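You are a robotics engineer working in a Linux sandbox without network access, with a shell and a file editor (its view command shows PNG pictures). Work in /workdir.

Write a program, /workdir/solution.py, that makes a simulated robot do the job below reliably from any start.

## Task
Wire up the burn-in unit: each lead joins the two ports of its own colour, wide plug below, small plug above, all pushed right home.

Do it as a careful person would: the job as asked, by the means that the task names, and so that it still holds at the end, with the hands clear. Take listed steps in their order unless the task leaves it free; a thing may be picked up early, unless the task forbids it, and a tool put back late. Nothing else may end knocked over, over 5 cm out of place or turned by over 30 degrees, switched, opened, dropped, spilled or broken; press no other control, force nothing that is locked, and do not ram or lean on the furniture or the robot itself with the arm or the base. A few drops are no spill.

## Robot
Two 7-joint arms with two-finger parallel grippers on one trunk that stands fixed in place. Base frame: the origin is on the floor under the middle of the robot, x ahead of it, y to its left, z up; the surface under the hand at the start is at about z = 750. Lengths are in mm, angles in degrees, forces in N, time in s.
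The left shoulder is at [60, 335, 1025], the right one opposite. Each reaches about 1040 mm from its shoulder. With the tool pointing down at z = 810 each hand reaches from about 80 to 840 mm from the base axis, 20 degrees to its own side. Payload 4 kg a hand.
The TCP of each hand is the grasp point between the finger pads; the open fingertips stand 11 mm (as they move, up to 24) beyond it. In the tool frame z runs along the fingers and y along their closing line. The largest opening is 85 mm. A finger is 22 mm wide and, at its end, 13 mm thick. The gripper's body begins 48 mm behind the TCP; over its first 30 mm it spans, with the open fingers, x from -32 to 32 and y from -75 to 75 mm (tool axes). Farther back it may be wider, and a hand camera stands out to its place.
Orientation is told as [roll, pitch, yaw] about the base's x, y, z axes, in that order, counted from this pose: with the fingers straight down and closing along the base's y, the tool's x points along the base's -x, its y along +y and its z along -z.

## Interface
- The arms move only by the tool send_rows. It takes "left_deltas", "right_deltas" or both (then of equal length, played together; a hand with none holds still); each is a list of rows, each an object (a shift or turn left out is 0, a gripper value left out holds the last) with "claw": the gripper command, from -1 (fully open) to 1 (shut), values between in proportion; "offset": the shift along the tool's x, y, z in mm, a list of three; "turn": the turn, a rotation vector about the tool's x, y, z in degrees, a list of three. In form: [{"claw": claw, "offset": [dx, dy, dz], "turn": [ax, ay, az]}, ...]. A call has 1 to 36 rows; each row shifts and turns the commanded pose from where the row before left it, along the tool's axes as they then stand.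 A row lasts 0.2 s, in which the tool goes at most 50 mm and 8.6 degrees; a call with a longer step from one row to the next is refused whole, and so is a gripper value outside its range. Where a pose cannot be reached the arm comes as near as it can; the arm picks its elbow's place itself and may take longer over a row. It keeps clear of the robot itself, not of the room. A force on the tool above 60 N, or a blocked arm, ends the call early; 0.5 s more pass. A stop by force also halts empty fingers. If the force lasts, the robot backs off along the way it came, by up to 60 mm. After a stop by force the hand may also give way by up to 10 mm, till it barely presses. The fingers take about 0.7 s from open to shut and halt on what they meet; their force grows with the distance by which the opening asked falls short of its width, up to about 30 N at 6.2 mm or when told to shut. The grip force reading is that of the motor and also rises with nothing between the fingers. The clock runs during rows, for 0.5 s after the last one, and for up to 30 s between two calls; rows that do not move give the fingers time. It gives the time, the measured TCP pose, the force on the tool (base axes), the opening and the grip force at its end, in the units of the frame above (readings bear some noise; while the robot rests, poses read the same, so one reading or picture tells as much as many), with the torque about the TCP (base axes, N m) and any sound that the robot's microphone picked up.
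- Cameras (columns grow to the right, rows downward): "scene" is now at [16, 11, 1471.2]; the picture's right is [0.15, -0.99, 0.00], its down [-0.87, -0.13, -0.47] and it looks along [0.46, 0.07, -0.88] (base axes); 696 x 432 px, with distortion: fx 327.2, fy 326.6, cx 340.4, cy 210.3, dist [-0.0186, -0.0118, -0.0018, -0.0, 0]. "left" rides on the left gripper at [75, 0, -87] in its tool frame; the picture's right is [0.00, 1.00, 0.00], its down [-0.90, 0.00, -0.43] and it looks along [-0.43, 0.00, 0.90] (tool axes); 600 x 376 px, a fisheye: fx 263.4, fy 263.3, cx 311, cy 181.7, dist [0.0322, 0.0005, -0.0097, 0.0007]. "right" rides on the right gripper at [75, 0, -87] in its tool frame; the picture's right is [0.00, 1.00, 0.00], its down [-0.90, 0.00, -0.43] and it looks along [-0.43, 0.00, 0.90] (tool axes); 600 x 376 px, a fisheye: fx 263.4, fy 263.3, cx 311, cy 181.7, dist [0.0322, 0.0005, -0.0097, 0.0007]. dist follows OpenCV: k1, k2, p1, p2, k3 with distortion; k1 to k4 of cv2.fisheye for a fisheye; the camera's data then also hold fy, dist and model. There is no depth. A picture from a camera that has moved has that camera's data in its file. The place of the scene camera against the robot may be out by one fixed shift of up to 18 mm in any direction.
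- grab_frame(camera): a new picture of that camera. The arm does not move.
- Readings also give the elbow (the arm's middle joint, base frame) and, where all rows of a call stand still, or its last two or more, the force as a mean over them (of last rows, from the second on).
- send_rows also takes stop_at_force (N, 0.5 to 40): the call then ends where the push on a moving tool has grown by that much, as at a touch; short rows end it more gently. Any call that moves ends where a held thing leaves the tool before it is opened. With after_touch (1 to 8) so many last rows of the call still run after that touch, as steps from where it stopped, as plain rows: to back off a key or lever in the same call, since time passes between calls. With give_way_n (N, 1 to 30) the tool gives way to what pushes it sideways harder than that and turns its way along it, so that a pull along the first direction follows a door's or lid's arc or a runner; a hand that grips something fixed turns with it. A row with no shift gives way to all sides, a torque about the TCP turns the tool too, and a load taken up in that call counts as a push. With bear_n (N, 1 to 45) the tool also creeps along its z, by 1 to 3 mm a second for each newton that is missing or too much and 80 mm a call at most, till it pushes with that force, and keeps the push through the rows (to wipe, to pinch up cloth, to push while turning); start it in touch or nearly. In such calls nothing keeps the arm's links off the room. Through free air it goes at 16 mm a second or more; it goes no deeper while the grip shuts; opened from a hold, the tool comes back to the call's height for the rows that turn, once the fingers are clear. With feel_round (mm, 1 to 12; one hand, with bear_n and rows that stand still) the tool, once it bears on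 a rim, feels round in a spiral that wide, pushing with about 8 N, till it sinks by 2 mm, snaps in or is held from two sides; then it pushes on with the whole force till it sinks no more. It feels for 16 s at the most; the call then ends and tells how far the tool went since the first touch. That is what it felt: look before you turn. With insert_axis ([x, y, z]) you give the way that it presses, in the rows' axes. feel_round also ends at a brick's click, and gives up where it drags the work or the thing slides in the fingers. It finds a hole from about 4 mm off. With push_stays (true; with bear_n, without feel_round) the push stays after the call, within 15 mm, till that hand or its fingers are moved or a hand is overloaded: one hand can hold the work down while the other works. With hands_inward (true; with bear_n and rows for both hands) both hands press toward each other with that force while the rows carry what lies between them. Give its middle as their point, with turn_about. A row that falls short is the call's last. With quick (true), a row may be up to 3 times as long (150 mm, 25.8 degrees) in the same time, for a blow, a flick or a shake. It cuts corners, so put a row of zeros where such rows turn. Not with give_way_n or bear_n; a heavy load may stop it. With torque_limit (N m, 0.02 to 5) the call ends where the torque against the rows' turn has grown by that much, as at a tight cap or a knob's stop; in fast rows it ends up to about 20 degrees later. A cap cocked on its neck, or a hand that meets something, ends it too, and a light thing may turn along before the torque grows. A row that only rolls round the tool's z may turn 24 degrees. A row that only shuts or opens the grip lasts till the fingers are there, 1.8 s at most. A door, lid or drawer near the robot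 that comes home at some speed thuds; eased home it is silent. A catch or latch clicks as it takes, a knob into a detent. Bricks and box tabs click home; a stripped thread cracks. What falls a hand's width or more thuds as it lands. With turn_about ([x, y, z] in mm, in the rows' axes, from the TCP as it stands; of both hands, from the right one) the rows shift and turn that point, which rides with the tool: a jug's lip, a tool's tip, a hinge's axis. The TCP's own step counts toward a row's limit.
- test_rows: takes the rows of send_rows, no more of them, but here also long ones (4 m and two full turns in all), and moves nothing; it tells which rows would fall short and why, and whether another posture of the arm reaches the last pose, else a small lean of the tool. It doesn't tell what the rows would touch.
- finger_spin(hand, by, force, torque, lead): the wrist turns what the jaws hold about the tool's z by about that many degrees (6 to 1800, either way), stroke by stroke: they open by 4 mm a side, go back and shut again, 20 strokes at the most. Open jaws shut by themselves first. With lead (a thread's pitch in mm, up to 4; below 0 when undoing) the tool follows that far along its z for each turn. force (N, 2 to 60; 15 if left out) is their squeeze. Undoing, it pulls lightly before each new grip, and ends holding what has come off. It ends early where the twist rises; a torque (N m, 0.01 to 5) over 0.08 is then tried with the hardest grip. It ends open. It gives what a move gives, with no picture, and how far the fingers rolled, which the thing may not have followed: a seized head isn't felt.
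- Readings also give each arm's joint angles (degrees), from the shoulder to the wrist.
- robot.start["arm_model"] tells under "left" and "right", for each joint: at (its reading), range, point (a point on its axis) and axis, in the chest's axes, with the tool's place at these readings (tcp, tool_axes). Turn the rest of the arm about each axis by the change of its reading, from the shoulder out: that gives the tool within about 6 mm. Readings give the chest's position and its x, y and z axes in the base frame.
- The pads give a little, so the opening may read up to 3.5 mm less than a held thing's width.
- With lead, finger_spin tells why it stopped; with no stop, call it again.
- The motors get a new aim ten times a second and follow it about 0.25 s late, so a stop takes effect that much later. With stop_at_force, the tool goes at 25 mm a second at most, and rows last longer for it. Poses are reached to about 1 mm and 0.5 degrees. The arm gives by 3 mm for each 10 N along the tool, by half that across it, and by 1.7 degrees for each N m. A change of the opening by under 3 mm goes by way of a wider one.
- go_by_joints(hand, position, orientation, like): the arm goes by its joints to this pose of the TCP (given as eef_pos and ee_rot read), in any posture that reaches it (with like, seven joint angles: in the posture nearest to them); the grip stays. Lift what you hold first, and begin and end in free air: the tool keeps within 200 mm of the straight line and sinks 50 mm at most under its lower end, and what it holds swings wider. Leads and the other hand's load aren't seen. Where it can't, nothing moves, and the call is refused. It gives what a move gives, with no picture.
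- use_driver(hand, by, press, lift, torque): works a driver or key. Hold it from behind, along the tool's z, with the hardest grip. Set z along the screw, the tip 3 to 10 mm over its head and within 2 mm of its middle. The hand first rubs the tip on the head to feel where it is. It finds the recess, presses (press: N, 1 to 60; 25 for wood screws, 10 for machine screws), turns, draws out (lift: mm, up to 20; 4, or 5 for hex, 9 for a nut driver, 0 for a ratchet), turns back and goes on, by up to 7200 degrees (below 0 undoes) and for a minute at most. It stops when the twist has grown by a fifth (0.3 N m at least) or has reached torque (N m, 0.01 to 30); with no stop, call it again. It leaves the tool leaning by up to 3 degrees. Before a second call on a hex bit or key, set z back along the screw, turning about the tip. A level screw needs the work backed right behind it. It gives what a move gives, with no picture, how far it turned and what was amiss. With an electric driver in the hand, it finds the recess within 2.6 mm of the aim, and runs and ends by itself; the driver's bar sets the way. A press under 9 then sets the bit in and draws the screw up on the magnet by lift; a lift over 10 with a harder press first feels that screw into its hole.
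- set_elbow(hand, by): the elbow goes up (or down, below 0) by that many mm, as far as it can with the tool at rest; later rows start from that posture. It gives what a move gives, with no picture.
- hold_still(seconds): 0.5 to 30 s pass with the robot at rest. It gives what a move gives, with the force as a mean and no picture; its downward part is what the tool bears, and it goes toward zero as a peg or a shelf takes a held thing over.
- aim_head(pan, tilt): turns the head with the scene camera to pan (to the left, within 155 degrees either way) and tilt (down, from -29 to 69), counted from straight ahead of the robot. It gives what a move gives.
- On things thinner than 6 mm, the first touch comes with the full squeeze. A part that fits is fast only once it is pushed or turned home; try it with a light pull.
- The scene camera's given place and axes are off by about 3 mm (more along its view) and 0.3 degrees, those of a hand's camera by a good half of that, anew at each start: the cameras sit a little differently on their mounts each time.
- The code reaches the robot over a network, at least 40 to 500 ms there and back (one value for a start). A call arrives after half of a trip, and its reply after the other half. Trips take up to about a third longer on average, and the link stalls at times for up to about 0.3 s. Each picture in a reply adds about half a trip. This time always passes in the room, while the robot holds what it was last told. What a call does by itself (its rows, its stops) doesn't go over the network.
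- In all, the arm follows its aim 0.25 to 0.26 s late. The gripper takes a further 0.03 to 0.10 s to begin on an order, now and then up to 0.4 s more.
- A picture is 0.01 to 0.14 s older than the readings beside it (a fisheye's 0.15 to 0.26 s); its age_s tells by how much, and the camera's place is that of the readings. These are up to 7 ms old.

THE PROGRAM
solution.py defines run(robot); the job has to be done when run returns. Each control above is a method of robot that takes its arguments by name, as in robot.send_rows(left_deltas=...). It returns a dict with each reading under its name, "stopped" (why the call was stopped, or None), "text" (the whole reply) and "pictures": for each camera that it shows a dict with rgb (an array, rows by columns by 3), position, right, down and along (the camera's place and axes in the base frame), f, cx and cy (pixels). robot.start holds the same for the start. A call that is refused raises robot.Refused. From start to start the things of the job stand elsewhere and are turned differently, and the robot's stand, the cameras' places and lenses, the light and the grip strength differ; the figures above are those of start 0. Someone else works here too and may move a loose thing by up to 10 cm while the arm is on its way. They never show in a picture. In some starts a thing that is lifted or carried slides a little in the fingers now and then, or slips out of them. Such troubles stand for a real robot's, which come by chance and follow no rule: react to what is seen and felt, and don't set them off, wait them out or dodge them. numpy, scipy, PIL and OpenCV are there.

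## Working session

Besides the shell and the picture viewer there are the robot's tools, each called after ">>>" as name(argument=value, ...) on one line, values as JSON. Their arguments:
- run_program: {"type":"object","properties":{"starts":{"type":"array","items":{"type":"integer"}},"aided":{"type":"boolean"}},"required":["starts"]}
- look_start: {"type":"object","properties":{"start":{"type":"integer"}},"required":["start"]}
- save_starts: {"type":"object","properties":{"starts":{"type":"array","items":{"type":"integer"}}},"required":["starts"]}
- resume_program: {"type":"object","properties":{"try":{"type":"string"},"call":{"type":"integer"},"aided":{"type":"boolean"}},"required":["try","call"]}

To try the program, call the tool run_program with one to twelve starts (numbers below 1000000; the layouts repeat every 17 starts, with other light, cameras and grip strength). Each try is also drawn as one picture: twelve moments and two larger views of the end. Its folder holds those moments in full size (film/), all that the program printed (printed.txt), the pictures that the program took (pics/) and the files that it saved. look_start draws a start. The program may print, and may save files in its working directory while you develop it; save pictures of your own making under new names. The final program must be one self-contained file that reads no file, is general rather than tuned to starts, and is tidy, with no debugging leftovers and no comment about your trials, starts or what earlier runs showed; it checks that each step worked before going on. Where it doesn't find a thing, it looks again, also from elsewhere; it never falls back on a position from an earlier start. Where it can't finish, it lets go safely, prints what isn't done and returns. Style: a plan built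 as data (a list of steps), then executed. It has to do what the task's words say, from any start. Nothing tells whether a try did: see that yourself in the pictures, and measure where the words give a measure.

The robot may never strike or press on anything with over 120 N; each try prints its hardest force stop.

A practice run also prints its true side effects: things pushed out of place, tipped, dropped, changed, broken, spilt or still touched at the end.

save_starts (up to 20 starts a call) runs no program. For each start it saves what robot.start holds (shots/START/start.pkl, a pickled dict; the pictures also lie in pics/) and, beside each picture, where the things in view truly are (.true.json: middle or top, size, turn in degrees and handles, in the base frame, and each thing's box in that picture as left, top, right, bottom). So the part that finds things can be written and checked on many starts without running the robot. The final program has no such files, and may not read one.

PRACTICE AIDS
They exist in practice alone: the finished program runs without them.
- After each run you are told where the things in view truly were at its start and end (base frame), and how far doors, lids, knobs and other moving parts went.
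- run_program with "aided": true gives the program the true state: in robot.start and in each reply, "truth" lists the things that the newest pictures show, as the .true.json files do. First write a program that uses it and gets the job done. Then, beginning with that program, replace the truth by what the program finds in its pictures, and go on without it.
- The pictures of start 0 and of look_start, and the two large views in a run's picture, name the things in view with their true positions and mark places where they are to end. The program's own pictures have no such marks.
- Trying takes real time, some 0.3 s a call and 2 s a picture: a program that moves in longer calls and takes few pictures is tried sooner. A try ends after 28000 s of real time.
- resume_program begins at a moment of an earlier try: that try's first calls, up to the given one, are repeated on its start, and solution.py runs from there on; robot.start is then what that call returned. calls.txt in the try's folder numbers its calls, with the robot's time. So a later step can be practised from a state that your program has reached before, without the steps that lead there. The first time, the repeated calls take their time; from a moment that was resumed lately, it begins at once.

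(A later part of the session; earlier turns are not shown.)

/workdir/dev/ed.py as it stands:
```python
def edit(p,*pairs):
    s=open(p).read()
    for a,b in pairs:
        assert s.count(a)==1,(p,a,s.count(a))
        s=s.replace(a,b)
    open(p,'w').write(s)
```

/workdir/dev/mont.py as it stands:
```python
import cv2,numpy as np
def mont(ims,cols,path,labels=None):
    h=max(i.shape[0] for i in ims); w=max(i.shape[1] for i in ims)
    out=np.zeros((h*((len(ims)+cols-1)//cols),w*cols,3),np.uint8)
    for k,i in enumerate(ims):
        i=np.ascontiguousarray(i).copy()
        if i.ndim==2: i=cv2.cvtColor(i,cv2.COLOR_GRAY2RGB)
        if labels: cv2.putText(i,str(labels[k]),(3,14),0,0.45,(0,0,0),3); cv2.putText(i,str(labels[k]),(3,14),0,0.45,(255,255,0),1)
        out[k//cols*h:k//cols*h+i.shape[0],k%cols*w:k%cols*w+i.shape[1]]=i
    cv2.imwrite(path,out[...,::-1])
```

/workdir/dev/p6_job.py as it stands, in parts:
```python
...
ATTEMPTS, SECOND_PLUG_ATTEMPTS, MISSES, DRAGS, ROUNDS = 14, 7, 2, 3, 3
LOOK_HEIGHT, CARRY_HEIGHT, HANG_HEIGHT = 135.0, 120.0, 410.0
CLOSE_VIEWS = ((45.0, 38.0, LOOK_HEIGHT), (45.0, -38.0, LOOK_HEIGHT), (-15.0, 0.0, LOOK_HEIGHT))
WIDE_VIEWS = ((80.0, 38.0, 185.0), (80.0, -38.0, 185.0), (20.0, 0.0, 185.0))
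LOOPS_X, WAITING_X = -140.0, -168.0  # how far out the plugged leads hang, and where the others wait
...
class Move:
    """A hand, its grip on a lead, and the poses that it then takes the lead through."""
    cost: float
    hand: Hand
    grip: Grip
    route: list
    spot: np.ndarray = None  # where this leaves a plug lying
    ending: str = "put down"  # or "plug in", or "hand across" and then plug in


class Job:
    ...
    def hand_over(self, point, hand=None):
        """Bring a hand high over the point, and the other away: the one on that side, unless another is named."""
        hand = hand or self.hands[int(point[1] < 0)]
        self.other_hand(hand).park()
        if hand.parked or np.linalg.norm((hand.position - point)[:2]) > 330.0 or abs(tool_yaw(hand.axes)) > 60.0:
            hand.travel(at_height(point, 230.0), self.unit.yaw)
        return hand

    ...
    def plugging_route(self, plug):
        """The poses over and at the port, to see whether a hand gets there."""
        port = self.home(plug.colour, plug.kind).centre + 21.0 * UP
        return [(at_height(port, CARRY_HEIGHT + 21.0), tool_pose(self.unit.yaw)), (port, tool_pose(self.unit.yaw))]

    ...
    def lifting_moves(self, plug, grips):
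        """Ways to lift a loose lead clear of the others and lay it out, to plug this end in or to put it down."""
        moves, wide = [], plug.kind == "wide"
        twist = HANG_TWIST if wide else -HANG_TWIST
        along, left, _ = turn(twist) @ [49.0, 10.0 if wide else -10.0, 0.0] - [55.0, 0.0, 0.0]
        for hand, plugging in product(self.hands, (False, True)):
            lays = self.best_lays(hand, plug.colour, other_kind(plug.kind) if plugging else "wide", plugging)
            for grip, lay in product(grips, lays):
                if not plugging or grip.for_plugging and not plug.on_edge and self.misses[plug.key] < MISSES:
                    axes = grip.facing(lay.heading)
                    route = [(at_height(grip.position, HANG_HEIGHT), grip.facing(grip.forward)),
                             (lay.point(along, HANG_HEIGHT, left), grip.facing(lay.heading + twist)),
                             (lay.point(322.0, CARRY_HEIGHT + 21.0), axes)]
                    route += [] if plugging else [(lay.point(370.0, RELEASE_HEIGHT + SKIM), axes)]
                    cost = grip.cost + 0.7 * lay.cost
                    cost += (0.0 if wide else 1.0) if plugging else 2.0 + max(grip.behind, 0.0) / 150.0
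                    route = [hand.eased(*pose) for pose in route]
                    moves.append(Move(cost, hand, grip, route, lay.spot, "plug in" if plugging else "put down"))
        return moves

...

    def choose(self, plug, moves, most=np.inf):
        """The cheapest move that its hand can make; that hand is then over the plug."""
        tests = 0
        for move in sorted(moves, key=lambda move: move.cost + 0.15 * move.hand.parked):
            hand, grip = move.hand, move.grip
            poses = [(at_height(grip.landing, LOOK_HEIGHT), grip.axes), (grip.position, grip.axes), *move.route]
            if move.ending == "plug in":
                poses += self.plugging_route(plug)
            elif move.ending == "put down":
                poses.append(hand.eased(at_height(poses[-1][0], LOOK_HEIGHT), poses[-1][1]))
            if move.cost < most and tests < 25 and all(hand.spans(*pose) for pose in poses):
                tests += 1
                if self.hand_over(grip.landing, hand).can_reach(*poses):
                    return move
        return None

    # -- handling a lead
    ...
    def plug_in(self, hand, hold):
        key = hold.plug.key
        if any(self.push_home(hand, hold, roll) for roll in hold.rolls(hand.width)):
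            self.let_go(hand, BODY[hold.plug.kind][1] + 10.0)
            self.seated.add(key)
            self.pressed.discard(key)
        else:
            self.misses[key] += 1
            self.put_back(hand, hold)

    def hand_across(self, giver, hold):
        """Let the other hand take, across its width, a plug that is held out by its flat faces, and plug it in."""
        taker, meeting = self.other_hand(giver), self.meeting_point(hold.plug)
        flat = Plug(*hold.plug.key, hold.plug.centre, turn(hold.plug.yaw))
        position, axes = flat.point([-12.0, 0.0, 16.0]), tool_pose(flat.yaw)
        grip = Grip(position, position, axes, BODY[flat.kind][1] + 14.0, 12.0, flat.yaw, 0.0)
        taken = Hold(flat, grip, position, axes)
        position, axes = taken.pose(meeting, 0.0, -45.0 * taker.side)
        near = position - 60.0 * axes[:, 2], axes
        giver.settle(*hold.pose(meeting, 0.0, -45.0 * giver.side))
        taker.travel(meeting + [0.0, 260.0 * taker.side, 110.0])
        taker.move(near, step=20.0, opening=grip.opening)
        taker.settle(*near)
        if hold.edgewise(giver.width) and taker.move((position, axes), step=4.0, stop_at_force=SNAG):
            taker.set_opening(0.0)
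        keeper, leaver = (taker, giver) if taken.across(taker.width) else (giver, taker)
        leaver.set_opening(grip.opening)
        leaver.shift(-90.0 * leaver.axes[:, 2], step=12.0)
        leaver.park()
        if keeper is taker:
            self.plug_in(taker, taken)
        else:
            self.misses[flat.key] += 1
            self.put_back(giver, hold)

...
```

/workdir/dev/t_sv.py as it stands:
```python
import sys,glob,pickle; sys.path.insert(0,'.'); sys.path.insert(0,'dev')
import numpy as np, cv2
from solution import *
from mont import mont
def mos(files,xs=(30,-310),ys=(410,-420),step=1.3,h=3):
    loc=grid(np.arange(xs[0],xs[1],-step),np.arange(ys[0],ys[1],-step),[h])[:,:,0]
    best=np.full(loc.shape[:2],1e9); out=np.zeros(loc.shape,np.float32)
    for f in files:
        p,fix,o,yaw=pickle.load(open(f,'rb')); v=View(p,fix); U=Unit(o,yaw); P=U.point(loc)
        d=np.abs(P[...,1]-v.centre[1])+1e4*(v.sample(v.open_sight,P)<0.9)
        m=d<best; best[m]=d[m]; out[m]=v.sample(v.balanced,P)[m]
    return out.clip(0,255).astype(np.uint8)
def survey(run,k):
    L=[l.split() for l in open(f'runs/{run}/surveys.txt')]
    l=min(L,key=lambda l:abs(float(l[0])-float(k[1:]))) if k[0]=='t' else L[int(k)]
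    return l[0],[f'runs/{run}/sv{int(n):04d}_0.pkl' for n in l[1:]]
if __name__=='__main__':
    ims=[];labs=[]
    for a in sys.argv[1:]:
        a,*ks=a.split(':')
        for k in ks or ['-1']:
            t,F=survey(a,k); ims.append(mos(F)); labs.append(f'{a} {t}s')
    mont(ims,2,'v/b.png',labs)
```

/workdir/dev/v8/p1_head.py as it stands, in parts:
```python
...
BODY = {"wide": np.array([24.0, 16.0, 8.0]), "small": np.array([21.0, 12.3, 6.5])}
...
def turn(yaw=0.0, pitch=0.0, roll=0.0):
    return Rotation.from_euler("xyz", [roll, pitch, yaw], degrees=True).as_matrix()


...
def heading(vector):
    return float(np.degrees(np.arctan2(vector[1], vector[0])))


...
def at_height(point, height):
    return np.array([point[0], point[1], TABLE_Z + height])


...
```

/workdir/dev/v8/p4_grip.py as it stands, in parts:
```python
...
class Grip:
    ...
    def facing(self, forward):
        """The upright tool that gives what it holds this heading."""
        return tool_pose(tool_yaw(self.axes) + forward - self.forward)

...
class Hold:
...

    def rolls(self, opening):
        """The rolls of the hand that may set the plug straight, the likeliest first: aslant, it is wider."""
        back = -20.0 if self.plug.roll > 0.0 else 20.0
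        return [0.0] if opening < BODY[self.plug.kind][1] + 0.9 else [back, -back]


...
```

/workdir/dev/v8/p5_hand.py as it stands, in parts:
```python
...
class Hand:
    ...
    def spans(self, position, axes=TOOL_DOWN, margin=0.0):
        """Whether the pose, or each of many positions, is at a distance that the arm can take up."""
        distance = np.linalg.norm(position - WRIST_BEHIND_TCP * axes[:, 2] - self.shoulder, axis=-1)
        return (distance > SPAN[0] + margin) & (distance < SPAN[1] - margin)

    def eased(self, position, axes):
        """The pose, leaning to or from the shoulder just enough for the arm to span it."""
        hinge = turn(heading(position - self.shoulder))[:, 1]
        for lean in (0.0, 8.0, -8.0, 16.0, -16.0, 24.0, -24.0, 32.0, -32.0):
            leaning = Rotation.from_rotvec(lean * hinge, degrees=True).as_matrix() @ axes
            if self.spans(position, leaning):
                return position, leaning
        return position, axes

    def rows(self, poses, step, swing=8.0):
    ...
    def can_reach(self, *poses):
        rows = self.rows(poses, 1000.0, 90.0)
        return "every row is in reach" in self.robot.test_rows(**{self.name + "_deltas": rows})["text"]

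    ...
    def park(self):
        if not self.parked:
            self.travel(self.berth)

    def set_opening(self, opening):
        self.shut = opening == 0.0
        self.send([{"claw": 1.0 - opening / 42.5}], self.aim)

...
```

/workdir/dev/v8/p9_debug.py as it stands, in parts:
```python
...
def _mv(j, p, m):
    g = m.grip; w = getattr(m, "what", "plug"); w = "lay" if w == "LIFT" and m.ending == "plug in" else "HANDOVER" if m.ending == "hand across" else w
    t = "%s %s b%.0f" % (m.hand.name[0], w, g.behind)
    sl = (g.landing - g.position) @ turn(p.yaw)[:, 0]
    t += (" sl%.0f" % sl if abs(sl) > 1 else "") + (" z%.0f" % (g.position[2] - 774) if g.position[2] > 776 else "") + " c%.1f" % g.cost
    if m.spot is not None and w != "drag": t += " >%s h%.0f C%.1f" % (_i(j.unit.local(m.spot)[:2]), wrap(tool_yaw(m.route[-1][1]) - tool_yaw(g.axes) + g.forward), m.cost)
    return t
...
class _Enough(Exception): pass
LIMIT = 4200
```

>>> run_program(starts=[2054,2071,116,2045], aided=true)

```text
start 2054: the program ran to its end; ended at 351 s after 186 calls; force stops 0; side effects: none; picture: runs/037_start2054/film.png
truly, at the start (base frame, mm): red test lead middle [278.0, 171.0, 752.0]; red wide plug middle [387.0, 201.0, 754.0], turned -85.0 degrees; red small plug middle [391.0, 161.0, 753.0], turned -85.0 degrees; black test lead middle [202.0, -11.0, 750.0]; black wide plug middle [312.0, 18.0, 754.0], turned -85.0 degrees; black small plug middle [315.0, -22.0, 753.0], turned -85.0 degrees; white test lead middle [336.0, 34.0, 753.0]; white wide plug middle [449.0, 36.0, 754.0], turned -101.0 degrees; white small plug middle [441.0, -4.0, 753.0], turned -101.0 degrees; orange test lead middle [319.0, -81.0, 754.0]; orange wide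 plug middle [426.0, -44.0, 754.0], turned -88.0 degrees; orange small plug middle [433.0, -80.0, 753.0], turned -81.0 degrees; yellow test lead middle [328.0, -111.0, 753.0]; yellow wide plug middle [438.0, -142.0, 754.0], turned -112.0 degrees; yellow small plug middle [419.0, -177.0, 753.0], turned -116.0 degrees; purple test lead middle [293.0, -280.0, 752.0]
truly, at the end (base frame, mm): red test lead middle [278.0, 171.0, 752.0]; red wide plug middle [387.0, 201.0, 754.0], turned -85.0 degrees; red small plug middle [391.0, 161.0, 753.0], turned -85.0 degrees; black test lead middle [202.0, -11.0, 750.0]; black wide plug middle [312.0, 18.0, 754.0], turned -85.0 degrees; black small plug middle [315.0, -22.0, 753.0], turned -85.0 degrees; white test lead middle [336.0, 34.0, 753.0]; white wide plug middle [449.0, 36.0, 754.0], turned -101.0 degrees; white small plug middle [441.0, -4.0, 753.0], turned -101.0 degrees; orange test lead middle [379.0, -171.0, 757.0]; orange wide plug middle [483.0, -145.0, 782.0], turned -90.0 degrees; orange small plug middle [272.0, -86.0, 753.0], turned -144.0 degrees; yellow test lead middle [252.0, -6.0, 768.0]; yellow wide plug middle [321.0, -98.0, 758.0], turned -50.0 degrees; yellow small plug middle [301.0, -101.0, 757.0], turned -63.0 degrees; purple test lead middle [216.0, -238.0, 751.0]
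Not done: these plugs are not right home: red wide, red small, orange wide, orange small, yellow wide, yellow small, green wide, green small, blue wide, blue small, purple wide, purple small, white wide, white small, black wide, black small

start 2071: the program ran to its end; ended at 381 s after 181 calls; force stops 0; side effects: none; picture: runs/037_start2071/film.png
truly, at the start (base frame, mm): red test lead middle [278.0, 171.0, 752.0]; red wide plug middle [387.0, 201.0, 754.0], turned -85.0 degrees; red small plug middle [391.0, 161.0, 753.0], turned -85.0 degrees; black test lead middle [202.0, -11.0, 750.0]; black wide plug middle [312.0, 18.0, 754.0], turned -85.0 degrees; black small plug middle [315.0, -22.0, 753.0], turned -85.0 degrees; white test lead middle [336.0, 34.0, 753.0]; white wide plug middle [449.0, 36.0, 754.0], turned -101.0 degrees; white small plug middle [441.0, -4.0, 753.0], turned -101.0 degrees; orange test lead middle [319.0, -81.0, 754.0]; orange wide plug middle [426.0, -44.0, 754.0], turned -88.0 degrees; orange small plug middle [433.0, -80.0, 753.0], turned -81.0 degrees; yellow test lead middle [328.0, -111.0, 753.0]; yellow wide plug middle [438.0, -142.0, 754.0], turned -112.0 degrees; yellow small plug middle [419.0, -177.0, 753.0], turned -116.0 degrees; purple test lead middle [293.0, -280.0, 752.0]
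truly, at the end (base frame, mm): red test lead middle [278.0, 171.0, 752.0]; red wide plug middle [387.0, 201.0, 754.0], turned -85.0 degrees; red small plug middle [391.0, 161.0, 753.0], turned -85.0 degrees; black test lead middle [202.0, -11.0, 750.0]; black wide plug middle [312.0, 18.0, 754.0], turned -85.0 degrees; black small plug middle [315.0, -22.0, 753.0], turned -85.0 degrees; white test lead middle [336.0, 34.0, 753.0]; white wide plug middle [449.0, 36.0, 754.0], turned -101.0 degrees; white small plug middle [441.0, -4.0, 753.0], turned -101.0 degrees; orange test lead middle [402.0, -40.0, 757.0]; orange wide plug middle [483.0, -145.0, 782.0], turned -90.0 degrees; orange small plug middle [410.0, 143.0, 753.0], turned -19.0 degrees; yellow test lead middle [217.0, -35.0, 755.0]; yellow wide plug middle [312.0, -112.0, 756.0], turned -134.0 degrees; yellow small plug middle [284.0, -102.0, 753.0], turned -108.0 degrees; purple test lead middle [218.0, -235.0, 751.0]
Not done: these plugs are not right home: red wide, red small, orange wide, orange small, yellow wide, yellow small, green wide, green small, blue wide, blue small, purple wide, purple small, white wide, white small, black wide, black small

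start 116: the program ran to its end; ended at 356 s after 181 calls; force stops 0; side effects: none; picture: runs/037_start116/film.png
truly, at the start (base frame, mm): red test lead middle [278.0, 171.0, 752.0]; red wide plug middle [387.0, 201.0, 754.0], turned -85.0 degrees; red small plug middle [391.0, 161.0, 753.0], turned -85.0 degrees; black test lead middle [202.0, -11.0, 750.0]; black wide plug middle [312.0, 18.0, 754.0], turned -85.0 degrees; black small plug middle [315.0, -22.0, 753.0], turned -85.0 degrees; white test lead middle [336.0, 34.0, 753.0]; white wide plug middle [449.0, 36.0, 754.0], turned -101.0 degrees; white small plug middle [441.0, -4.0, 753.0], turned -101.0 degrees; orange test lead middle [319.0, -81.0, 754.0]; orange wide plug middle [426.0, -44.0, 754.0], turned -88.0 degrees; orange small plug middle [432.0, -81.0, 753.0], turned -81.0 degrees; yellow test lead middle [328.0, -111.0, 753.0]; yellow wide plug middle [437.0, -142.0, 754.0], turned -112.0 degrees; yellow small plug middle [419.0, -177.0, 753.0], turned -116.0 degrees; purple test lead middle [293.0, -280.0, 752.0]
truly, at the end (base frame, mm): red test lead middle [278.0, 171.0, 752.0]; red wide plug middle [387.0, 201.0, 754.0], turned -85.0 degrees; red small plug middle [391.0, 161.0, 753.0], turned -85.0 degrees; black test lead middle [202.0, -11.0, 750.0]; black wide plug middle [312.0, 18.0, 754.0], turned -85.0 degrees; black small plug middle [315.0, -22.0, 753.0], turned -85.0 degrees; white test lead middle [336.0, 34.0, 753.0]; white wide plug middle [449.0, 36.0, 754.0], turned -101.0 degrees; white small plug middle [441.0, -4.0, 753.0], turned -101.0 degrees; orange test lead middle [370.0, -175.0, 764.0]; orange wide plug middle [483.0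, -145.0, 782.0], turned -90.0 degrees; orange small plug middle [245.0, -69.0, 756.0], turned 33.0 degrees; yellow test lead middle [210.0, -38.0, 754.0]; yellow wide plug middle [318.0, -108.0, 755.0], turned -130.0 degrees; yellow small plug middle [276.0, -85.0, 753.0], turned -90.0 degrees; purple test lead middle [217.0, -236.0, 751.0]
Not done: these plugs are not right home: red wide, red small, orange wide, orange small, yellow wide, yellow small, green wide, green small, blue wide, blue small, purple wide, purple small, white wide, white small, black wide, black small

start 2045: the program ran to its end; ended at 321 s after 177 calls; force stops 0; side effects: none; picture: runs/037_start2045/film.png
truly, at the start (base frame, mm): red test lead middle [392.0, 367.0, 752.0]; red wide plug middle [505.0, 373.0, 754.0], turned -97.0 degrees; red small plug middle [500.0, 333.0, 753.0], turned -97.0 degrees; black test lead middle [334.0, 287.0, 752.0]; black wide plug middle [447.0, 281.0, 754.0], turned -103.0 degrees; black small plug middle [438.0, 242.0, 753.0], turned -103.0 degrees; white test lead middle [326.0, 170.0, 753.0]; white wide plug middle [423.0, 219.0, 754.0], turned 125.0 degrees; white small plug middle [436.0, 158.0, 755.0], turned 79.0 degrees; orange test lead middle [379.0, 125.0, 752.0]; orange wide plug middle [491.0, 144.0, 754.0], turned -90.0 degrees; orange small plug middle [489.0, 104.0, 753.0], turned -90.0 degrees; yellow test lead middle [367.0, -21.0, 754.0]; yellow wide plug middle [476.0, 9.0, 754.0], turned -90.0 degrees; yellow small plug middle [480.0, -33.0, 754.0], turned -83.0 degrees; purple test lead middle [397.0, -25.0, 753.0]
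truly, at the end (base frame, mm): red test lead middle [392.0, 367.0, 752.0]; red wide plug middle [505.0, 373.0, 754.0], turned -97.0 degrees; red small plug middle [500.0, 333.0, 753.0], turned -97.0 degrees; black test lead middle [334.0, 287.0, 752.0]; black wide plug middle [447.0, 281.0, 754.0], turned -103.0 degrees; black small plug middle [438.0, 242.0, 753.0], turned -103.0 degrees; white test lead middle [321.0, 173.0, 753.0]; white wide plug middle [424.0, 218.0, 754.0], turned 121.0 degrees; white small plug middle [426.0, 158.0, 755.0], turned 73.0 degrees; orange test lead middle [269.0, 102.0, 751.0]; orange wide plug middle [376.0, 132.0, 754.0], turned -81.0 degrees; orange small plug middle [382.0, 103.0, 753.0], turned -83.0 degrees; yellow test lead middle [332.0, -81.0, 754.0]; yellow wide plug middle [379.0, 26.0, 754.0], turned 167.0 degrees; yellow small plug middle [345.0, 22.0, 753.0], turned 152.0 degrees; purple test lead middle [429.0, -34.0, 762.0]
Not done: these plugs are not right home: red wide, red small, orange wide, orange small, yellow wide, yellow small, green wide, green small, blue wide, blue small, purple wide, purple small, white wide, white small, black wide, black small
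```

```bash
cd /workdir && cat > dev/t_hg.py <<'E'
import sys,glob,cv2; sys.path.insert(0,'dev')
from mont import *
ims=[];labs=[]
for r in sys.argv[1:]:
    for f in sorted(glob.glob('runs/%s/hang*.png'%r))[1:]:
        im=cv2.imread(f)[...,::-1][60:380,200:520]; ims.append(im.copy()); labs.append(r[-4:]+' '+f[-7:-4])
mont(ims,5,'v/a.png',labs)
E
python3 dev/t_hg.py 037_start2054 037_start2071 037_start116 037_start2045; for s in 2054 2071 116 2045; do cut -c1-120 runs/037_start$s/log.txt | grep -v seats | tail -4; done; python3 dev/t_sv.py 037_start2054:-2:-1 037_start2071:-2:-1 037_start116:-2:-1 037_start2045:-2:-1
```

```text
[84 160s] ex2 yel w (-57,-30,4) y-22 p0 r0 | r drag b132 c0.4 ok w1.2
[104 189s]     ! r []    (-254,-47,24) (0,0,0)
[106 191s] ex3 ora s (-117,13,5) y21 p2 r6 | r drag b154 c1.2 ok w2.7
[149 265s] ex4 ora w (-173,50,4) y-7 p0 r0 | r lay b9 sl-36 c1.4 >(-225,0) h-60 C2.0 ok w15.9
[64 143s] ex1 pur s (-88,-156,3) y19 p-0 r0 | r drag b114 c0.1 ok w2.4
[86 178s] ex2 yel w (-58,-30,4) y-22 p0 r0 | r drag b132 c0.2 ok w2.1
[108 214s] ex3 ora s (-119,12,6) y20 p2 r6 | r drag b154 c0.7 ok w2.2
[144 284s] ex4 ora w (-174,51,4) y-7 p0 r0 | r lay b4 sl-18 c0.7 >(-75,210) h-110 C1.5 ok w15.9
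[63 135s] ex1 pur s (-88,-155,3) y19 p-0 r0 | r drag b114 c0.1 ok w1.2
[84 166s] ex2 yel w (-57,-30,4) y-21 p0 r0 | r drag b132 c0.7 ok w1.6
[106 199s] ex3 ora s (-113,13,5) y21 p3 r5 | r drag b154 c0.5 ok w1.6
[143 267s] ex4 ora w (-171,52,4) y-7 p0 r0 | r lay b4 sl-6 c0.4 >(-225,-0) h-60 C1.1 ok w15.7
[84 152s] ex2 pur w (-92,-121,4) y0 p-0 r0 | r drag b148 c2.6 ok w2.9
[108 189s] ex3 ora w (-53,104,4) y1 p-0 r0 | l drag b132 c0.1 ok w2.7
[140 236s] ex4 pur w (-143,-103,4) y-30 p0 r0 | r lay b4 c0.0 >(-75,60) h-100 C0.3 ok w15.9
[150 265s]     ! r ['heard: thud']  (-148,-101,550) (0,0,-0)
```

View /workdir/v/a.png

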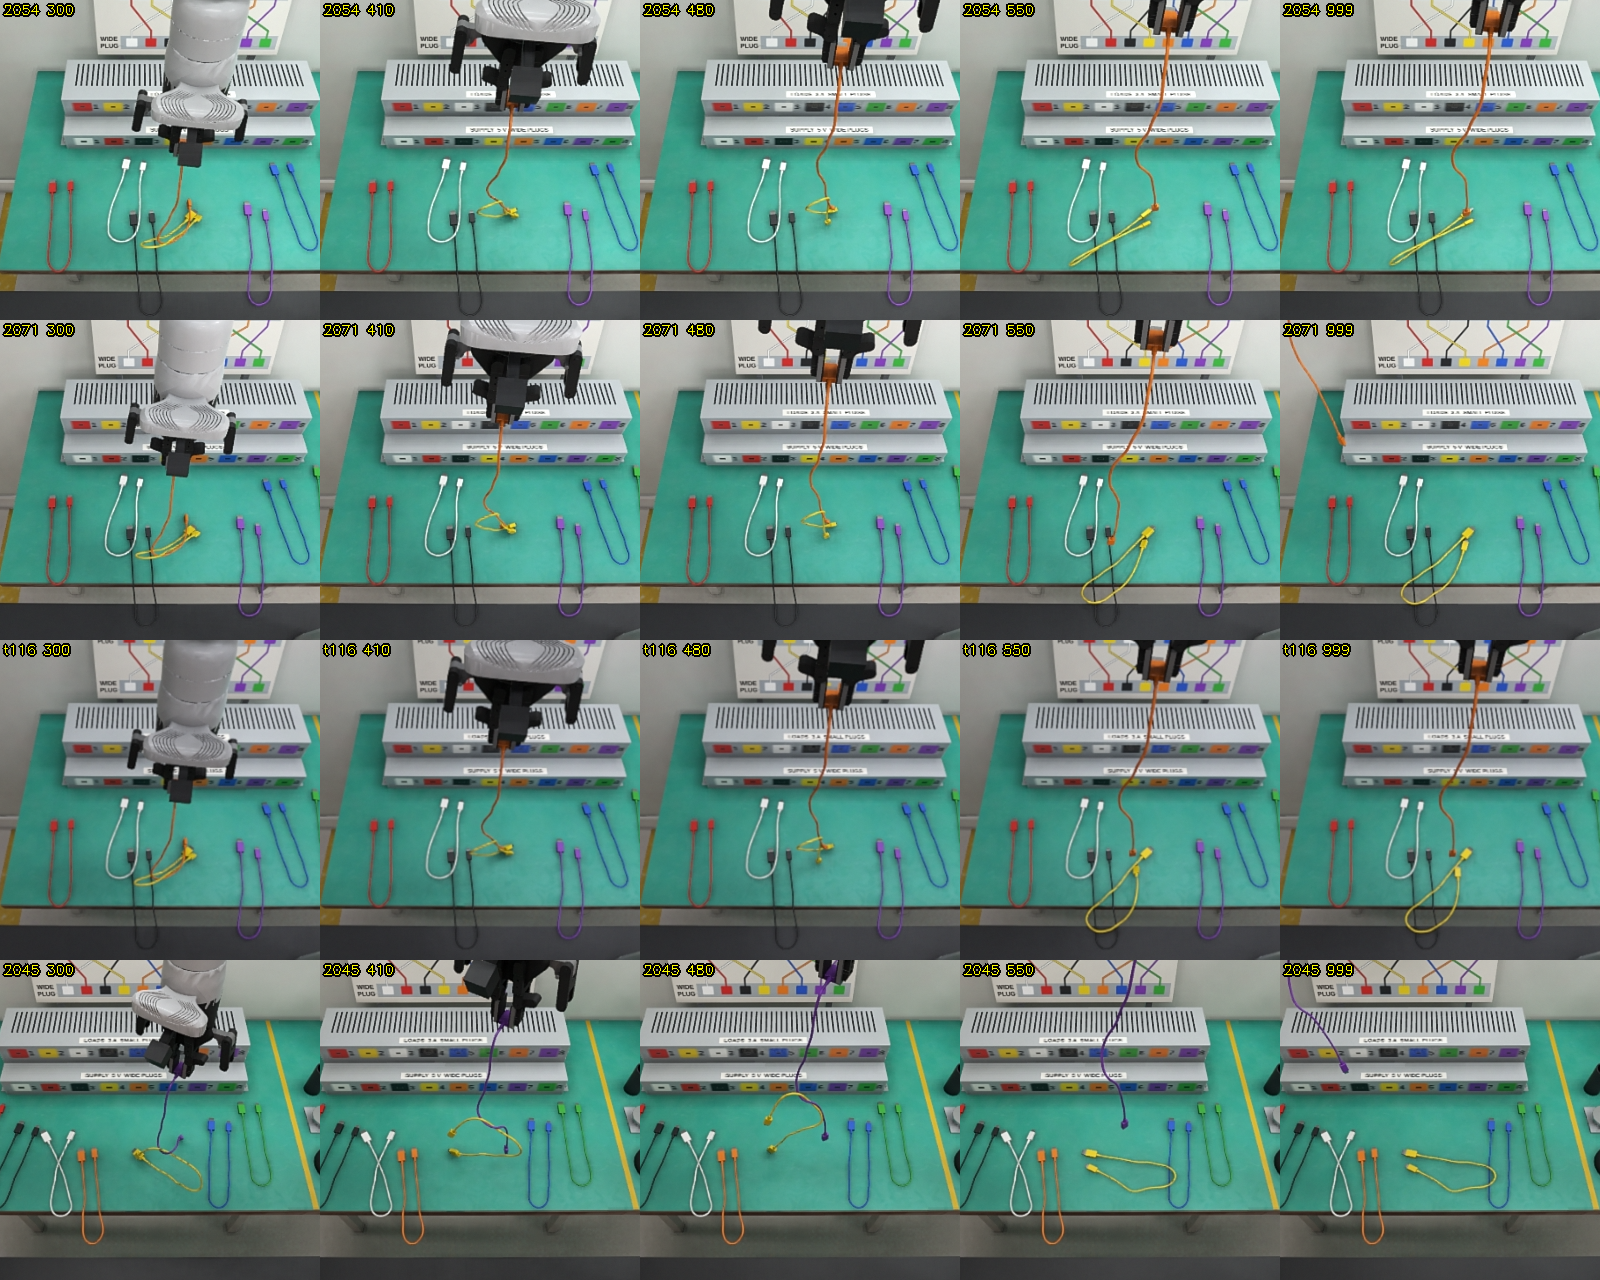

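View /workdir/v/b.png

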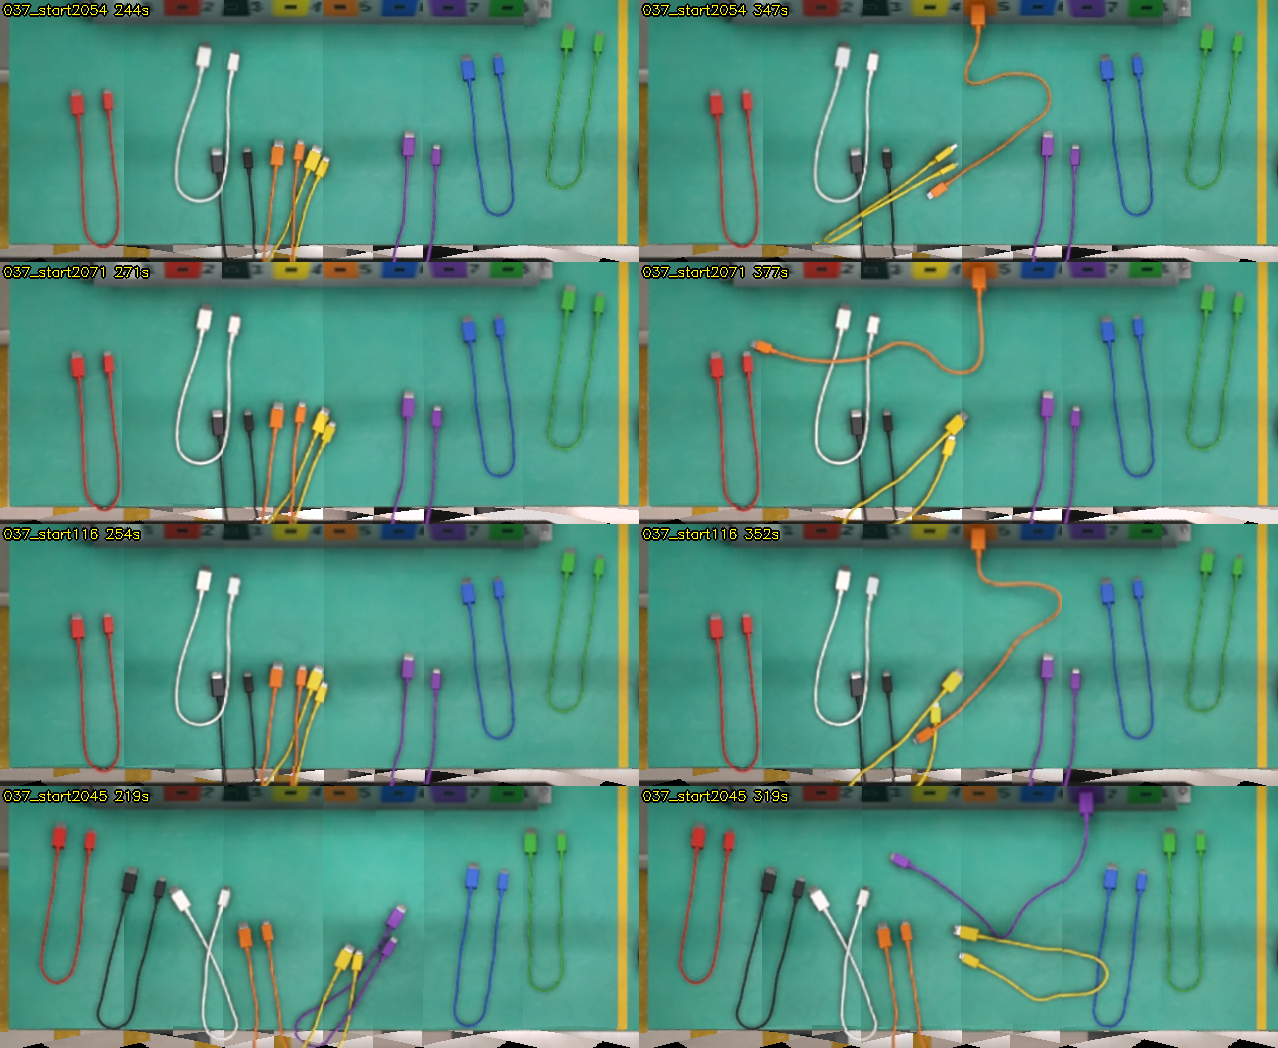

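```bash
cd /workdir && grep -n "BODY\b.*=" dev/p1_head.py; for s in 2054 2045; do awk '$1>=140 && $1<=160' runs/037_start$s/moves.txt | cut -c1-130 | head -22; echo; done; echo ---; awk '$1>=1386 && $1<=1400' runs/036_start2071/moves.txt | cut -c1-140; echo; awk '$1>=1039 && $1<=1050' runs/036_start2045/moves.txt | cut -c1-140; grep -h -E "PUSH (ok|FAILED)" runs/03[1246]_*/log.txt | cut -c1-80
```

```text
47:BODY = {"wide": np.array([24.0, 16.0, 8.0]), "small": np.array([21.0, 12.3, 6.5])}
141 253 r (306.5,-90.2,884.5) ypr (0.4,0.0,0.1) miss (0.5,-1.6,-0.5) F (-0.6,0.5,-0.2) w 85.2  
144 257 r (271.9,-54.5,884.8) ypr (-6.9,-0.3,-0.2) miss (-0.3,0.4,-0.2) F (-0.3,0.3,-0.2) w 23.0  
145 259 r (272.2,-53.9,796.2) ypr (-6.9,0.0,-0.1) miss (-0.0,1.0,-0.8) F (-0.2,-0.2,0.1) w 23.0  
146 260 r (272.3,-55.4,786.8) ypr (-6.9,0.0,-0.1) miss (0.1,-0.5,-0.2) F (-0.8,0.0,0.8) w 23.0  
147 261 r (272.3,-55.1,775.1) ypr (-6.9,0.1,-0.1) miss (0.1,-0.2,0.1) F (-0.4,-0.3,0.4) w 23.0  
148 264 r (308.7,-58.7,774.8) ypr (-6.9,0.1,-0.1) miss (0.7,0.5,-0.2) F (0.3,-0.2,0.6) w 23.0  
149 265 r (308.6,-58.7,774.9) ypr (-6.9,0.0,-0.1) miss (0.3,0.3,0.0) F (-0.1,-0.3,0.2) w 15.9  
150 267 r (298.2,-58.0,778.9) ypr (-6.9,0.0,-0.1) miss (-0.5,-0.5,0.0) F (-1.1,0.8,-0.4) w 15.9  
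151 273 r (307.8,-59.3,899.0) ypr (-6.9,0.0,-0.1) miss (-0.8,-0.6,-1.0) F (-0.1,0.2,-0.4) w 15.9  
153 281 r (307.5,-59.5,1050.8) ypr (-6.9,0.0,-0.1) miss (-1.1,-0.8,0.8) F (0.4,0.1,0.1) w 15.9  
155 287 r (307.8,-59.3,1160.7) ypr (-6.9,0.0,-0.1) miss (-0.8,-0.6,0.7) F (0.1,-0.2,-0.2) w 15.9  
157 292 r (307.9,-60.1,1230.8) ypr (-6.9,0.0,-0.1) miss (-0.7,-1.4,0.8) F (-0.2,0.1,-0.4) w 15.9  
159 295 r (306.4,-61.2,1276.4) ypr (-6.7,-0.6,0.9) miss (-2.2,-2.5,-23.6) F (-0.5,0.0,0.3) w 15.9  

140 236 r (394.1,-60.8,775.5) ypr (-30.4,-0.1,0.0) miss (0.0,0.2,0.3) F (0.0,-0.2,-0.0) w 15.9  
141 237 r (385.1,-55.5,779.3) ypr (-30.4,-0.1,0.0) miss (-0.4,0.3,-0.2) F (0.8,-0.3,0.8) w 15.9  
142 243 r (394.6,-61.5,899.8) ypr (-30.4,-0.1,0.0) miss (0.5,-0.7,-0.2) F (-0.1,-0.2,-0.4) w 15.9  
144 251 r (394.1,-62.2,1048.6) ypr (-30.4,-0.1,0.0) miss (0.0,-1.4,-1.4) F (-0.1,0.0,-0.1) w 15.9  
146 257 r (394.1,-61.3,1158.3) ypr (-30.4,-0.1,0.0) miss (0.0,-0.5,-1.7) F (-0.3,-0.0,-0.2) w 15.9  
148 261 r (394.5,-61.7,1229.0) ypr (-30.4,-0.1,0.0) miss (0.4,-0.9,-1.0) F (0.0,-0.0,-0.2) w 15.9  
150 265 r (393.0,-61.0,1300.1) ypr (-30.5,-2.8,7.7) miss (-1.1,-0.2,0.1) F (0.1,0.3,-0.1) w 15.9  heard: thud
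152 272 r (513.1,125.0,1298.5) ypr (-48.9,2.9,31.7) miss (-0.8,1.6,-1.5) F (-0.3,0.1,-0.3) w 15.9  
154 280 r (451.4,-84.7,995.4) ypr (-80.0,2.2,6.1) miss - F (-0.3,0.9,-0.5) w 15.9  
155 284 r (410.7,-218.9,890.4) ypr (-99.6,-0.1,0.0) miss (0.4,-1.8,-0.6) F (0.0,-0.6,-0.2) w 15.9  
156 287 r (501.9,-135.0,893.6) ypr (-0.2,0.1,0.0) miss (0.1,-0.3,2.1) F (0.6,-0.1,-0.2) w 15.9  
157 290 r (509.2,-136.0,804.1) ypr (0.2,0.1,0.0) miss (-0.6,-1.3,0.6) F (-0.1,0.1,-0.3) w 15.9  
158 290 r (509.8,-135.4,803.5) ypr (0.2,0.0,0.0) miss (0.0,-0.7,0.0) F (0.1,0.5,-0.5) w 15.9  
159 294 r (524.4,-134.6,803.2) ypr (0.5,0.5,-0.5) miss (-25.4,-0.0,-0.3) F (-1.3,0.5,0.8) w 15.9 stopped in row 15 (right hand): t
160 295 r (525.7,-134.6,803.2) ypr (0.5,0.1,0.1) miss (1.3,0.0,0.0) F (-0.3,0.1,0.7) w 26.0  

---
1386 3201 r (375.0,121.9,913.0) ypr (-4.2,-3.9,45.0) miss (-0.0,0.0,-0.2) F (0.3,-0.1,-0.5) w 6.7  
1387 3203 l (380.8,395.2,1009.5) ypr (0.2,0.3,0.1) miss - F (0.1,0.7,0.5) w 85.4  
1388 3206 l (349.6,188.6,954.7) ypr (-0.2,-0.4,-45.2) miss (-1.3,-0.2,1.0) F (-0.3,0.3,-0.3) w 26.1  
1389 3207 l (351.3,188.8,953.6) ypr (-0.3,-0.4,-45.0) miss (0.4,0.0,-0.1) F (0.5,-0.7,0.2) w 26.1  
1390 3211 l (350.7,145.7,910.9) ypr (0.0,0.1,-45.0) miss (-0.2,-0.6,-0.4) F (-0.4,0.1,-0.5) w 26.1  
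1391 3212 l (350.4,146.8,910.2) ypr (-0.2,-0.1,-44.8) miss (-0.4,0.8,-0.9) F (-0.1,1.9,-0.2) w 13.4  
1392 3214 r (375.1,121.0,912.5) ypr (-4.0,-3.7,45.1) miss (0.1,-0.9,-0.6) F (1.1,-0.9,-1.2) w 25.7  
1393 3216 r (364.9,58.6,976.1) ypr (-4.2,-3.8,45.1) miss (-1.6,0.5,-0.1) F (0.1,-0.5,0.2) w 25.8  
1394 3222 r (340.5,-489.7,1039.8) ypr (-0.1,-0.1,-0.1) miss - F (0.8,0.6,0.3) w 25.8  
1395 3229 l (502.9,128.8,885.8) ypr (0.3,0.2,19.8) miss (1.0,-0.4,-0.2) F (-0.3,0.2,0.1) w 12.6  
1396 3231 l (510.4,129.5,857.1) ypr (-0.1,0.3,19.8) miss (0.5,0.3,0.1) F (0.1,-0.4,0.5) w 12.6  
1397 3233 l (516.3,129.1,857.3) ypr (-0.1,0.4,19.8) miss (-33.6,0.0,0.3) F (0.1,-0.4,-0.4) w 12.6 stopped in row 6 (left hand): the force on
1398 3251 l (519.3,129.6,862.6) ypr (0.1,1.1,17.2) miss - F (-7.7,-0.6,0.8) w 12.6  
1399 3253 l (504.1,128.3,866.3) ypr (-0.3,-0.1,17.0) miss (4.8,-1.4,3.7) F (0.2,0.8,-0.5) w 12.6  
1400 3255 l (505.7,127.7,887.9) ypr (-0.3,-0.5,19.7) miss (1.6,-0.6,1.9) F (0.3,0.0,0.6) w 12.6  

1039 2093 l (401.2,198.8,953.7) ypr (-0.2,0.2,-44.8) miss (0.8,0.1,-0.0) F (0.1,0.4,-0.1) w 26.1  
1040 2096 l (400.2,157.0,911.2) ypr (-0.3,-0.1,-45.1) miss (-0.2,0.8,-0.1) F (-0.9,-0.2,0.7) w 26.1  
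1041 2098 l (400.1,157.1,911.2) ypr (-0.4,-0.2,-45.1) miss (-0.2,0.5,-0.1) F (0.0,0.2,0.2) w 13.4  
1042 2099 r (424.6,130.9,914.4) ypr (-3.7,-4.1,45.1) miss (-0.4,-0.1,0.1) F (0.6,-0.6,-0.7) w 25.7  
1043 2101 r (415.0,66.3,978.8) ypr (-3.7,-4.1,45.1) miss (-1.1,-1.3,1.1) F (0.2,-0.5,-0.1) w 26.0  
1044 2106 r (340.3,-490.0,1040.1) ypr (0.0,0.0,0.2) miss - F (0.3,0.3,0.1) w 26.0  
1045 2112 l (552.1,139.8,886.5) ypr (0.7,-0.2,19.9) miss (0.7,-0.1,0.5) F (-0.2,0.1,-0.7) w 12.9  
1046 2115 l (558.4,139.3,855.8) ypr (0.3,0.1,20.0) miss (-1.0,-0.6,-1.2) F (0.0,-1.0,-0.2) w 12.9  
1047 2115 l (559.8,140.5,857.2) ypr (0.4,0.0,19.9) miss (0.4,0.6,0.2) F (-0.7,0.0,0.4) w 12.9  
1048 2117 l (566.1,139.3,856.9) ypr (0.2,0.0,19.8) miss (-33.3,-0.8,-0.1) F (-0.4,-1.8,0.0) w 12.4 stopped in row 7 (left hand): the force o
1049 2134 l (569.2,135.4,863.4) ypr (0.3,-0.2,21.4) miss - F (-7.9,-0.8,1.4) w 12.6  
1050 2136 l (553.3,136.9,856.4) ypr (0.3,-0.1,21.4) miss (4.1,1.6,-7.0) F (0.0,-0.5,0.6) w 12.6  
[803 1715s]     PUSH FAILED roll 0 w 16.0
[282 491s]     PUSH FAILED roll 0 w 0.0
[660 1392s]     PUSH FAILED roll 0 w 16.6
[362 715s]     PUSH FAILED roll 0 w 15.8
[314 562s]     PUSH FAILED roll 0 w 12.3
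[342 643s]     PUSH ok roll 20 w 12.7
[941 2154s]     PUSH FAILED roll 0 w 12.4
[531 976s]     PUSH FAILED roll -20 w 7.1
[531 976s]     PUSH FAILED roll 20 w 7.1
[438 837s]     PUSH FAILED roll -20 w 12.9
[447 859s]     PUSH FAILED roll 20 w 12.6
[479 957s]     PUSH FAILED roll -20 w 6.9
[479 957s]     PUSH FAILED roll 20 w 6.9
[865 1870s]     PUSH ok roll 20 w 17.6
[1108 2446s]     PUSH FAILED roll 20 w 17.4
[1114 2470s]     PUSH FAILED roll -20 w 16.0
[478 927s]     PUSH FAILED roll 0 w 15.9
[330 609s]     PUSH FAILED roll 0 w 16.1
[441 891s]     PUSH FAILED roll -20 w 16.7
[448 914s]     PUSH FAILED roll 20 w 16.0
[830 1520s]     PUSH FAILED roll 0 w 12.7
[824 1980s]     PUSH FAILED roll 0 w 16.0
[941 2335s]     PUSH FAILED roll 0 w 16.2
[931 1823s]     PUSH FAILED roll 0 w 16.0
[1023 2058s]     PUSH FAILED roll 20 w 13.9
[1031 2086s]     PUSH FAILED roll -20 w 6.8
[944 1911s]     PUSH FAILED roll -20 w 16.3
[950 1943s]     PUSH FAILED roll 20 w 16.0
[985 2054s]     PUSH FAILED roll -20 w 16.9
[992 2084s]     PUSH FAILED roll 20 w 16.5
[1051 2138s]     PUSH FAILED roll 20 w 12.6
[1059 2166s]     PUSH FAILED roll -20 w 12.2
[1144 2549s]     PUSH ok roll -20 w 14.1
[1400 3255s]     PUSH FAILED roll 20 w 12.6
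[1406 3281s]     PUSH FAILED roll -20 w 12.6
```

```bash
cd /workdir && cat > /tmp/e.py <<'E'
import sys; sys.path.insert(0,'dev')
from ed import edit
edit('dev/p5_hand.py',
('''    def eased(self, position, axes):
        """The pose, leaning to or from the shoulder just enough for the arm to span it."""
        hinge = turn(heading(position - self.shoulder))[:, 1]
        for lean in (0.0, 8.0, -8.0, 16.0, -16.0, 24.0, -24.0, 32.0, -32.0):
            leaning = Rotation.from_rotvec(lean * hinge, degrees=True).as_matrix() @ axes
            if self.spans(position, leaning):
                return position, leaning
        return position, axes
''','''    def leaning(self, position, axes, lean):
        """The pose with the fingers pointing towards the shoulder by so much."""
        hinge = turn(heading(position - self.shoulder))[:, 1]
        return position, Rotation.from_rotvec(lean * hinge, degrees=True).as_matrix() @ axes

    def eased(self, position, axes):
        """The pose, leaning just enough for the arm to span it."""
        poses = (self.leaning(position, axes, lean) for lean in (0.0, 8.0, -8.0, 16.0, -16.0, 24.0, -24.0, 32.0, -32.0))
        return next((pose for pose in poses if self.spans(*pose)), (position, axes))
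'''))
edit('dev/p4_grip.py',
('''    def rolls(self, opening):
        """The rolls of the hand that may set the plug straight, the likeliest first: aslant, it is wider."""
        back = -20.0 if self.plug.roll > 0.0 else 20.0
        return [0.0] if opening < BODY[self.plug.kind][1] + 0.9 else [back, -back]
''','''    def rolls(self, hand):
        """The rolls of the hand to try, the likeliest first: aslant the plug is wider, and it may right itself."""
        back = -20.0 if self.plug.roll > 0.0 else 20.0
        for roll in (back, -back):
            if hand.width > BODY[self.plug.kind][1] + 0.9:
                yield roll
        yield 0.0
'''))
edit('dev/p6_job.py',
('''LOOK_HEIGHT, CARRY_HEIGHT, HANG_HEIGHT = 135.0, 120.0, 410.0
''','''LOOK_HEIGHT, CARRY_HEIGHT, HANG_HEIGHT = 135.0, 120.0, 410.0
SHED_HEIGHTS = (580.0, 545.0, 510.0)  # this high, a lead that hangs on the lifted one slides off
'''),
('''    ending: str = "put down"  # or "plug in", or "hand across" and then plug in
''','''    ending: str = "put down"  # or "plug in", or "hand across" and then plug in
    lifts: bool = False  # whether the whole lead comes off the table
'''),
('''                    moves.append(Move(cost, hand, grip, route, lay.spot, "plug in" if plugging else "put down"))
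''','''                    moves.append(Move(cost, hand, grip, route, lay.spot, "plug in" if plugging else "put down", True))
'''),
('''    def choose(self, plug, moves, most=np.inf):
        """The cheapest move that its hand can make; that hand is then over the plug."""
        tests = 0
        for move in sorted(moves, key=lambda move: move.cost + 0.15 * move.hand.parked):
            hand, grip = move.hand, move.grip
            poses = [(at_height(grip.landing, LOOK_HEIGHT), grip.axes), (grip.position, grip.axes), *move.route]
            if move.ending == "plug in":
                poses += self.plugging_route(plug)
            elif move.ending == "put down":
                poses.append(hand.eased(at_height(poses[-1][0], LOOK_HEIGHT), poses[-1][1]))
            if move.cost < most and tests < 25 and all(hand.spans(*pose) for pose in poses):
                tests += 1
                if self.hand_over(grip.landing, hand).can_reach(*poses):
                    return move
        return None
''','''    def poses(self, plug, move):
        """All that the hand has to reach for a move."""
        grip = move.grip
        poses = [(at_height(grip.landing, LOOK_HEIGHT), grip.axes), (grip.position, grip.axes), *move.route]
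        if move.ending == "plug in":
            poses += self.plugging_route(plug)
        elif move.ending == "put down":
            poses.append(move.hand.eased(at_height(poses[-1][0], LOOK_HEIGHT), poses[-1][1]))
        return poses

    def heightened(self, plug, move):
        """The lift by way of as high a pose as the hand reaches."""
        hand, grip = move.hand, move.grip
        for height, lean in product(SHED_HEIGHTS, (0.0, -16.0, -32.0)):
            top = hand.leaning(at_height(grip.position, height), grip.facing(grip.forward), lean)
            higher = replace(move, route=[move.route[0], top, *move.route[1:]])
            if hand.spans(*top, margin=10.0) and hand.can_reach(*self.poses(plug, higher)):
                return higher
        return move

    def choose(self, plug, moves, most=np.inf):
        """The cheapest move that its hand can make; that hand is then over the plug."""
        tests = 0
        for move in sorted(moves, key=lambda move: move.cost + 0.15 * move.hand.parked):
            poses = self.poses(plug, move)
            if move.cost < most and tests < 25 and all(move.hand.spans(*pose) for pose in poses):
                tests += 1
                if self.hand_over(move.grip.landing, move.hand).can_reach(*poses):
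                    return self.heightened(plug, move) if move.lifts else move
        return None
'''),
('''hold.rolls(hand.width)''','''hold.rolls(hand)'''),
('''        leaver.park()
        if keeper is taker:
''','''        leaver.park()
        keeper.set_opening(0.0)
        if keeper is taker:
'''))
edit('dev/p9_debug.py',
('''w = getattr(m, "what", "plug");''','''w = "LIFT" if m.lifts else getattr(m, "what", "plug");'''),
('''    if m.spot is not None and w != "drag":''','''    if m.lifts: t += " top%.0f/%.0f" % (max((p[0][2] - 750, np.degrees(np.arccos(min(1, -p[1][2, 2])))) for p in m.route))
    if m.spot is not None and w != "drag":'''),
('LIMIT = 4200','LIMIT = 4500'))
E
python3 /tmp/e.py; grep -n "import" dev/p1_head.py; sed -i 's/^from dataclasses import dataclass\(.*\)$/from dataclasses import dataclass\1, replace/' dev/p1_head.py; grep -n "dataclasses" dev/p1_head.py; grep -n "rolls" dev/p*.py; dev/build.sh p9_debug.py && timeout 500 python3 dev/t_smoke.py 2>&1 | tail -9 | cut -c1-150
```

```text
11:from collections import Counter
12:from dataclasses import dataclass, field
13:from functools import cached_property
14:from itertools import product
16:import cv2
17:import numpy as np
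18:from scipy.ndimage import map_coordinates, maximum_filter, median_filter
19:from scipy.optimize import least_squares, linear_sum_assignment
20:from scipy.spatial.transform import Rotation
21:from scipy.special import expit
12:from dataclasses import dataclass, field, replace
dev/p4_grip.py:70:    def rolls(self, hand):
dev/p4_grip.py:71:        """The rolls of the hand to try, the likeliest first: aslant the plug is wider, and it may right itself."""
dev/p6_job.py:473:        if any(self.push_home(hand, hold, roll) for roll in hold.rolls(hand)):
[0 0s] ex5 gre s (-115,57,3) y98 p-0 r0 | r plug b4 sl-6 c0.3 ok w12.3
[0 0s] order ['green', 'purple', 'orange', 'blue', 'yellow', 'black', 'white', 'red'] row ['green', 'blue', 'purple', 'yellow', 'orange', 'white', 'bl
[0 0s] NOT FOUND green wide
[0 0s] ex2 gre s (-115,57,3) y98 p-0 r0 | r lay b4 c0.0 top580/32 >(-195,-300) h60 C1.1 ok w16.0
[0 0s]     UNPLUG green wide True back in w16.0
[0 0s] ex3 gre s (-115,57,3) y98 p-0 r0 | l drag b138 c0.0 ok w16.0
[0 0s] ex5 gre s (-115,57,3) y98 p-0 r0 | r plug b4 sl-6 c0.3 ok w12.3
[0 0s] order ['green', 'purple', 'orange', 'blue', 'yellow', 'black', 'white', 'red'] row ['green', 'blue', 'purple', 'yellow', 'orange', 'white', 'bl
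```

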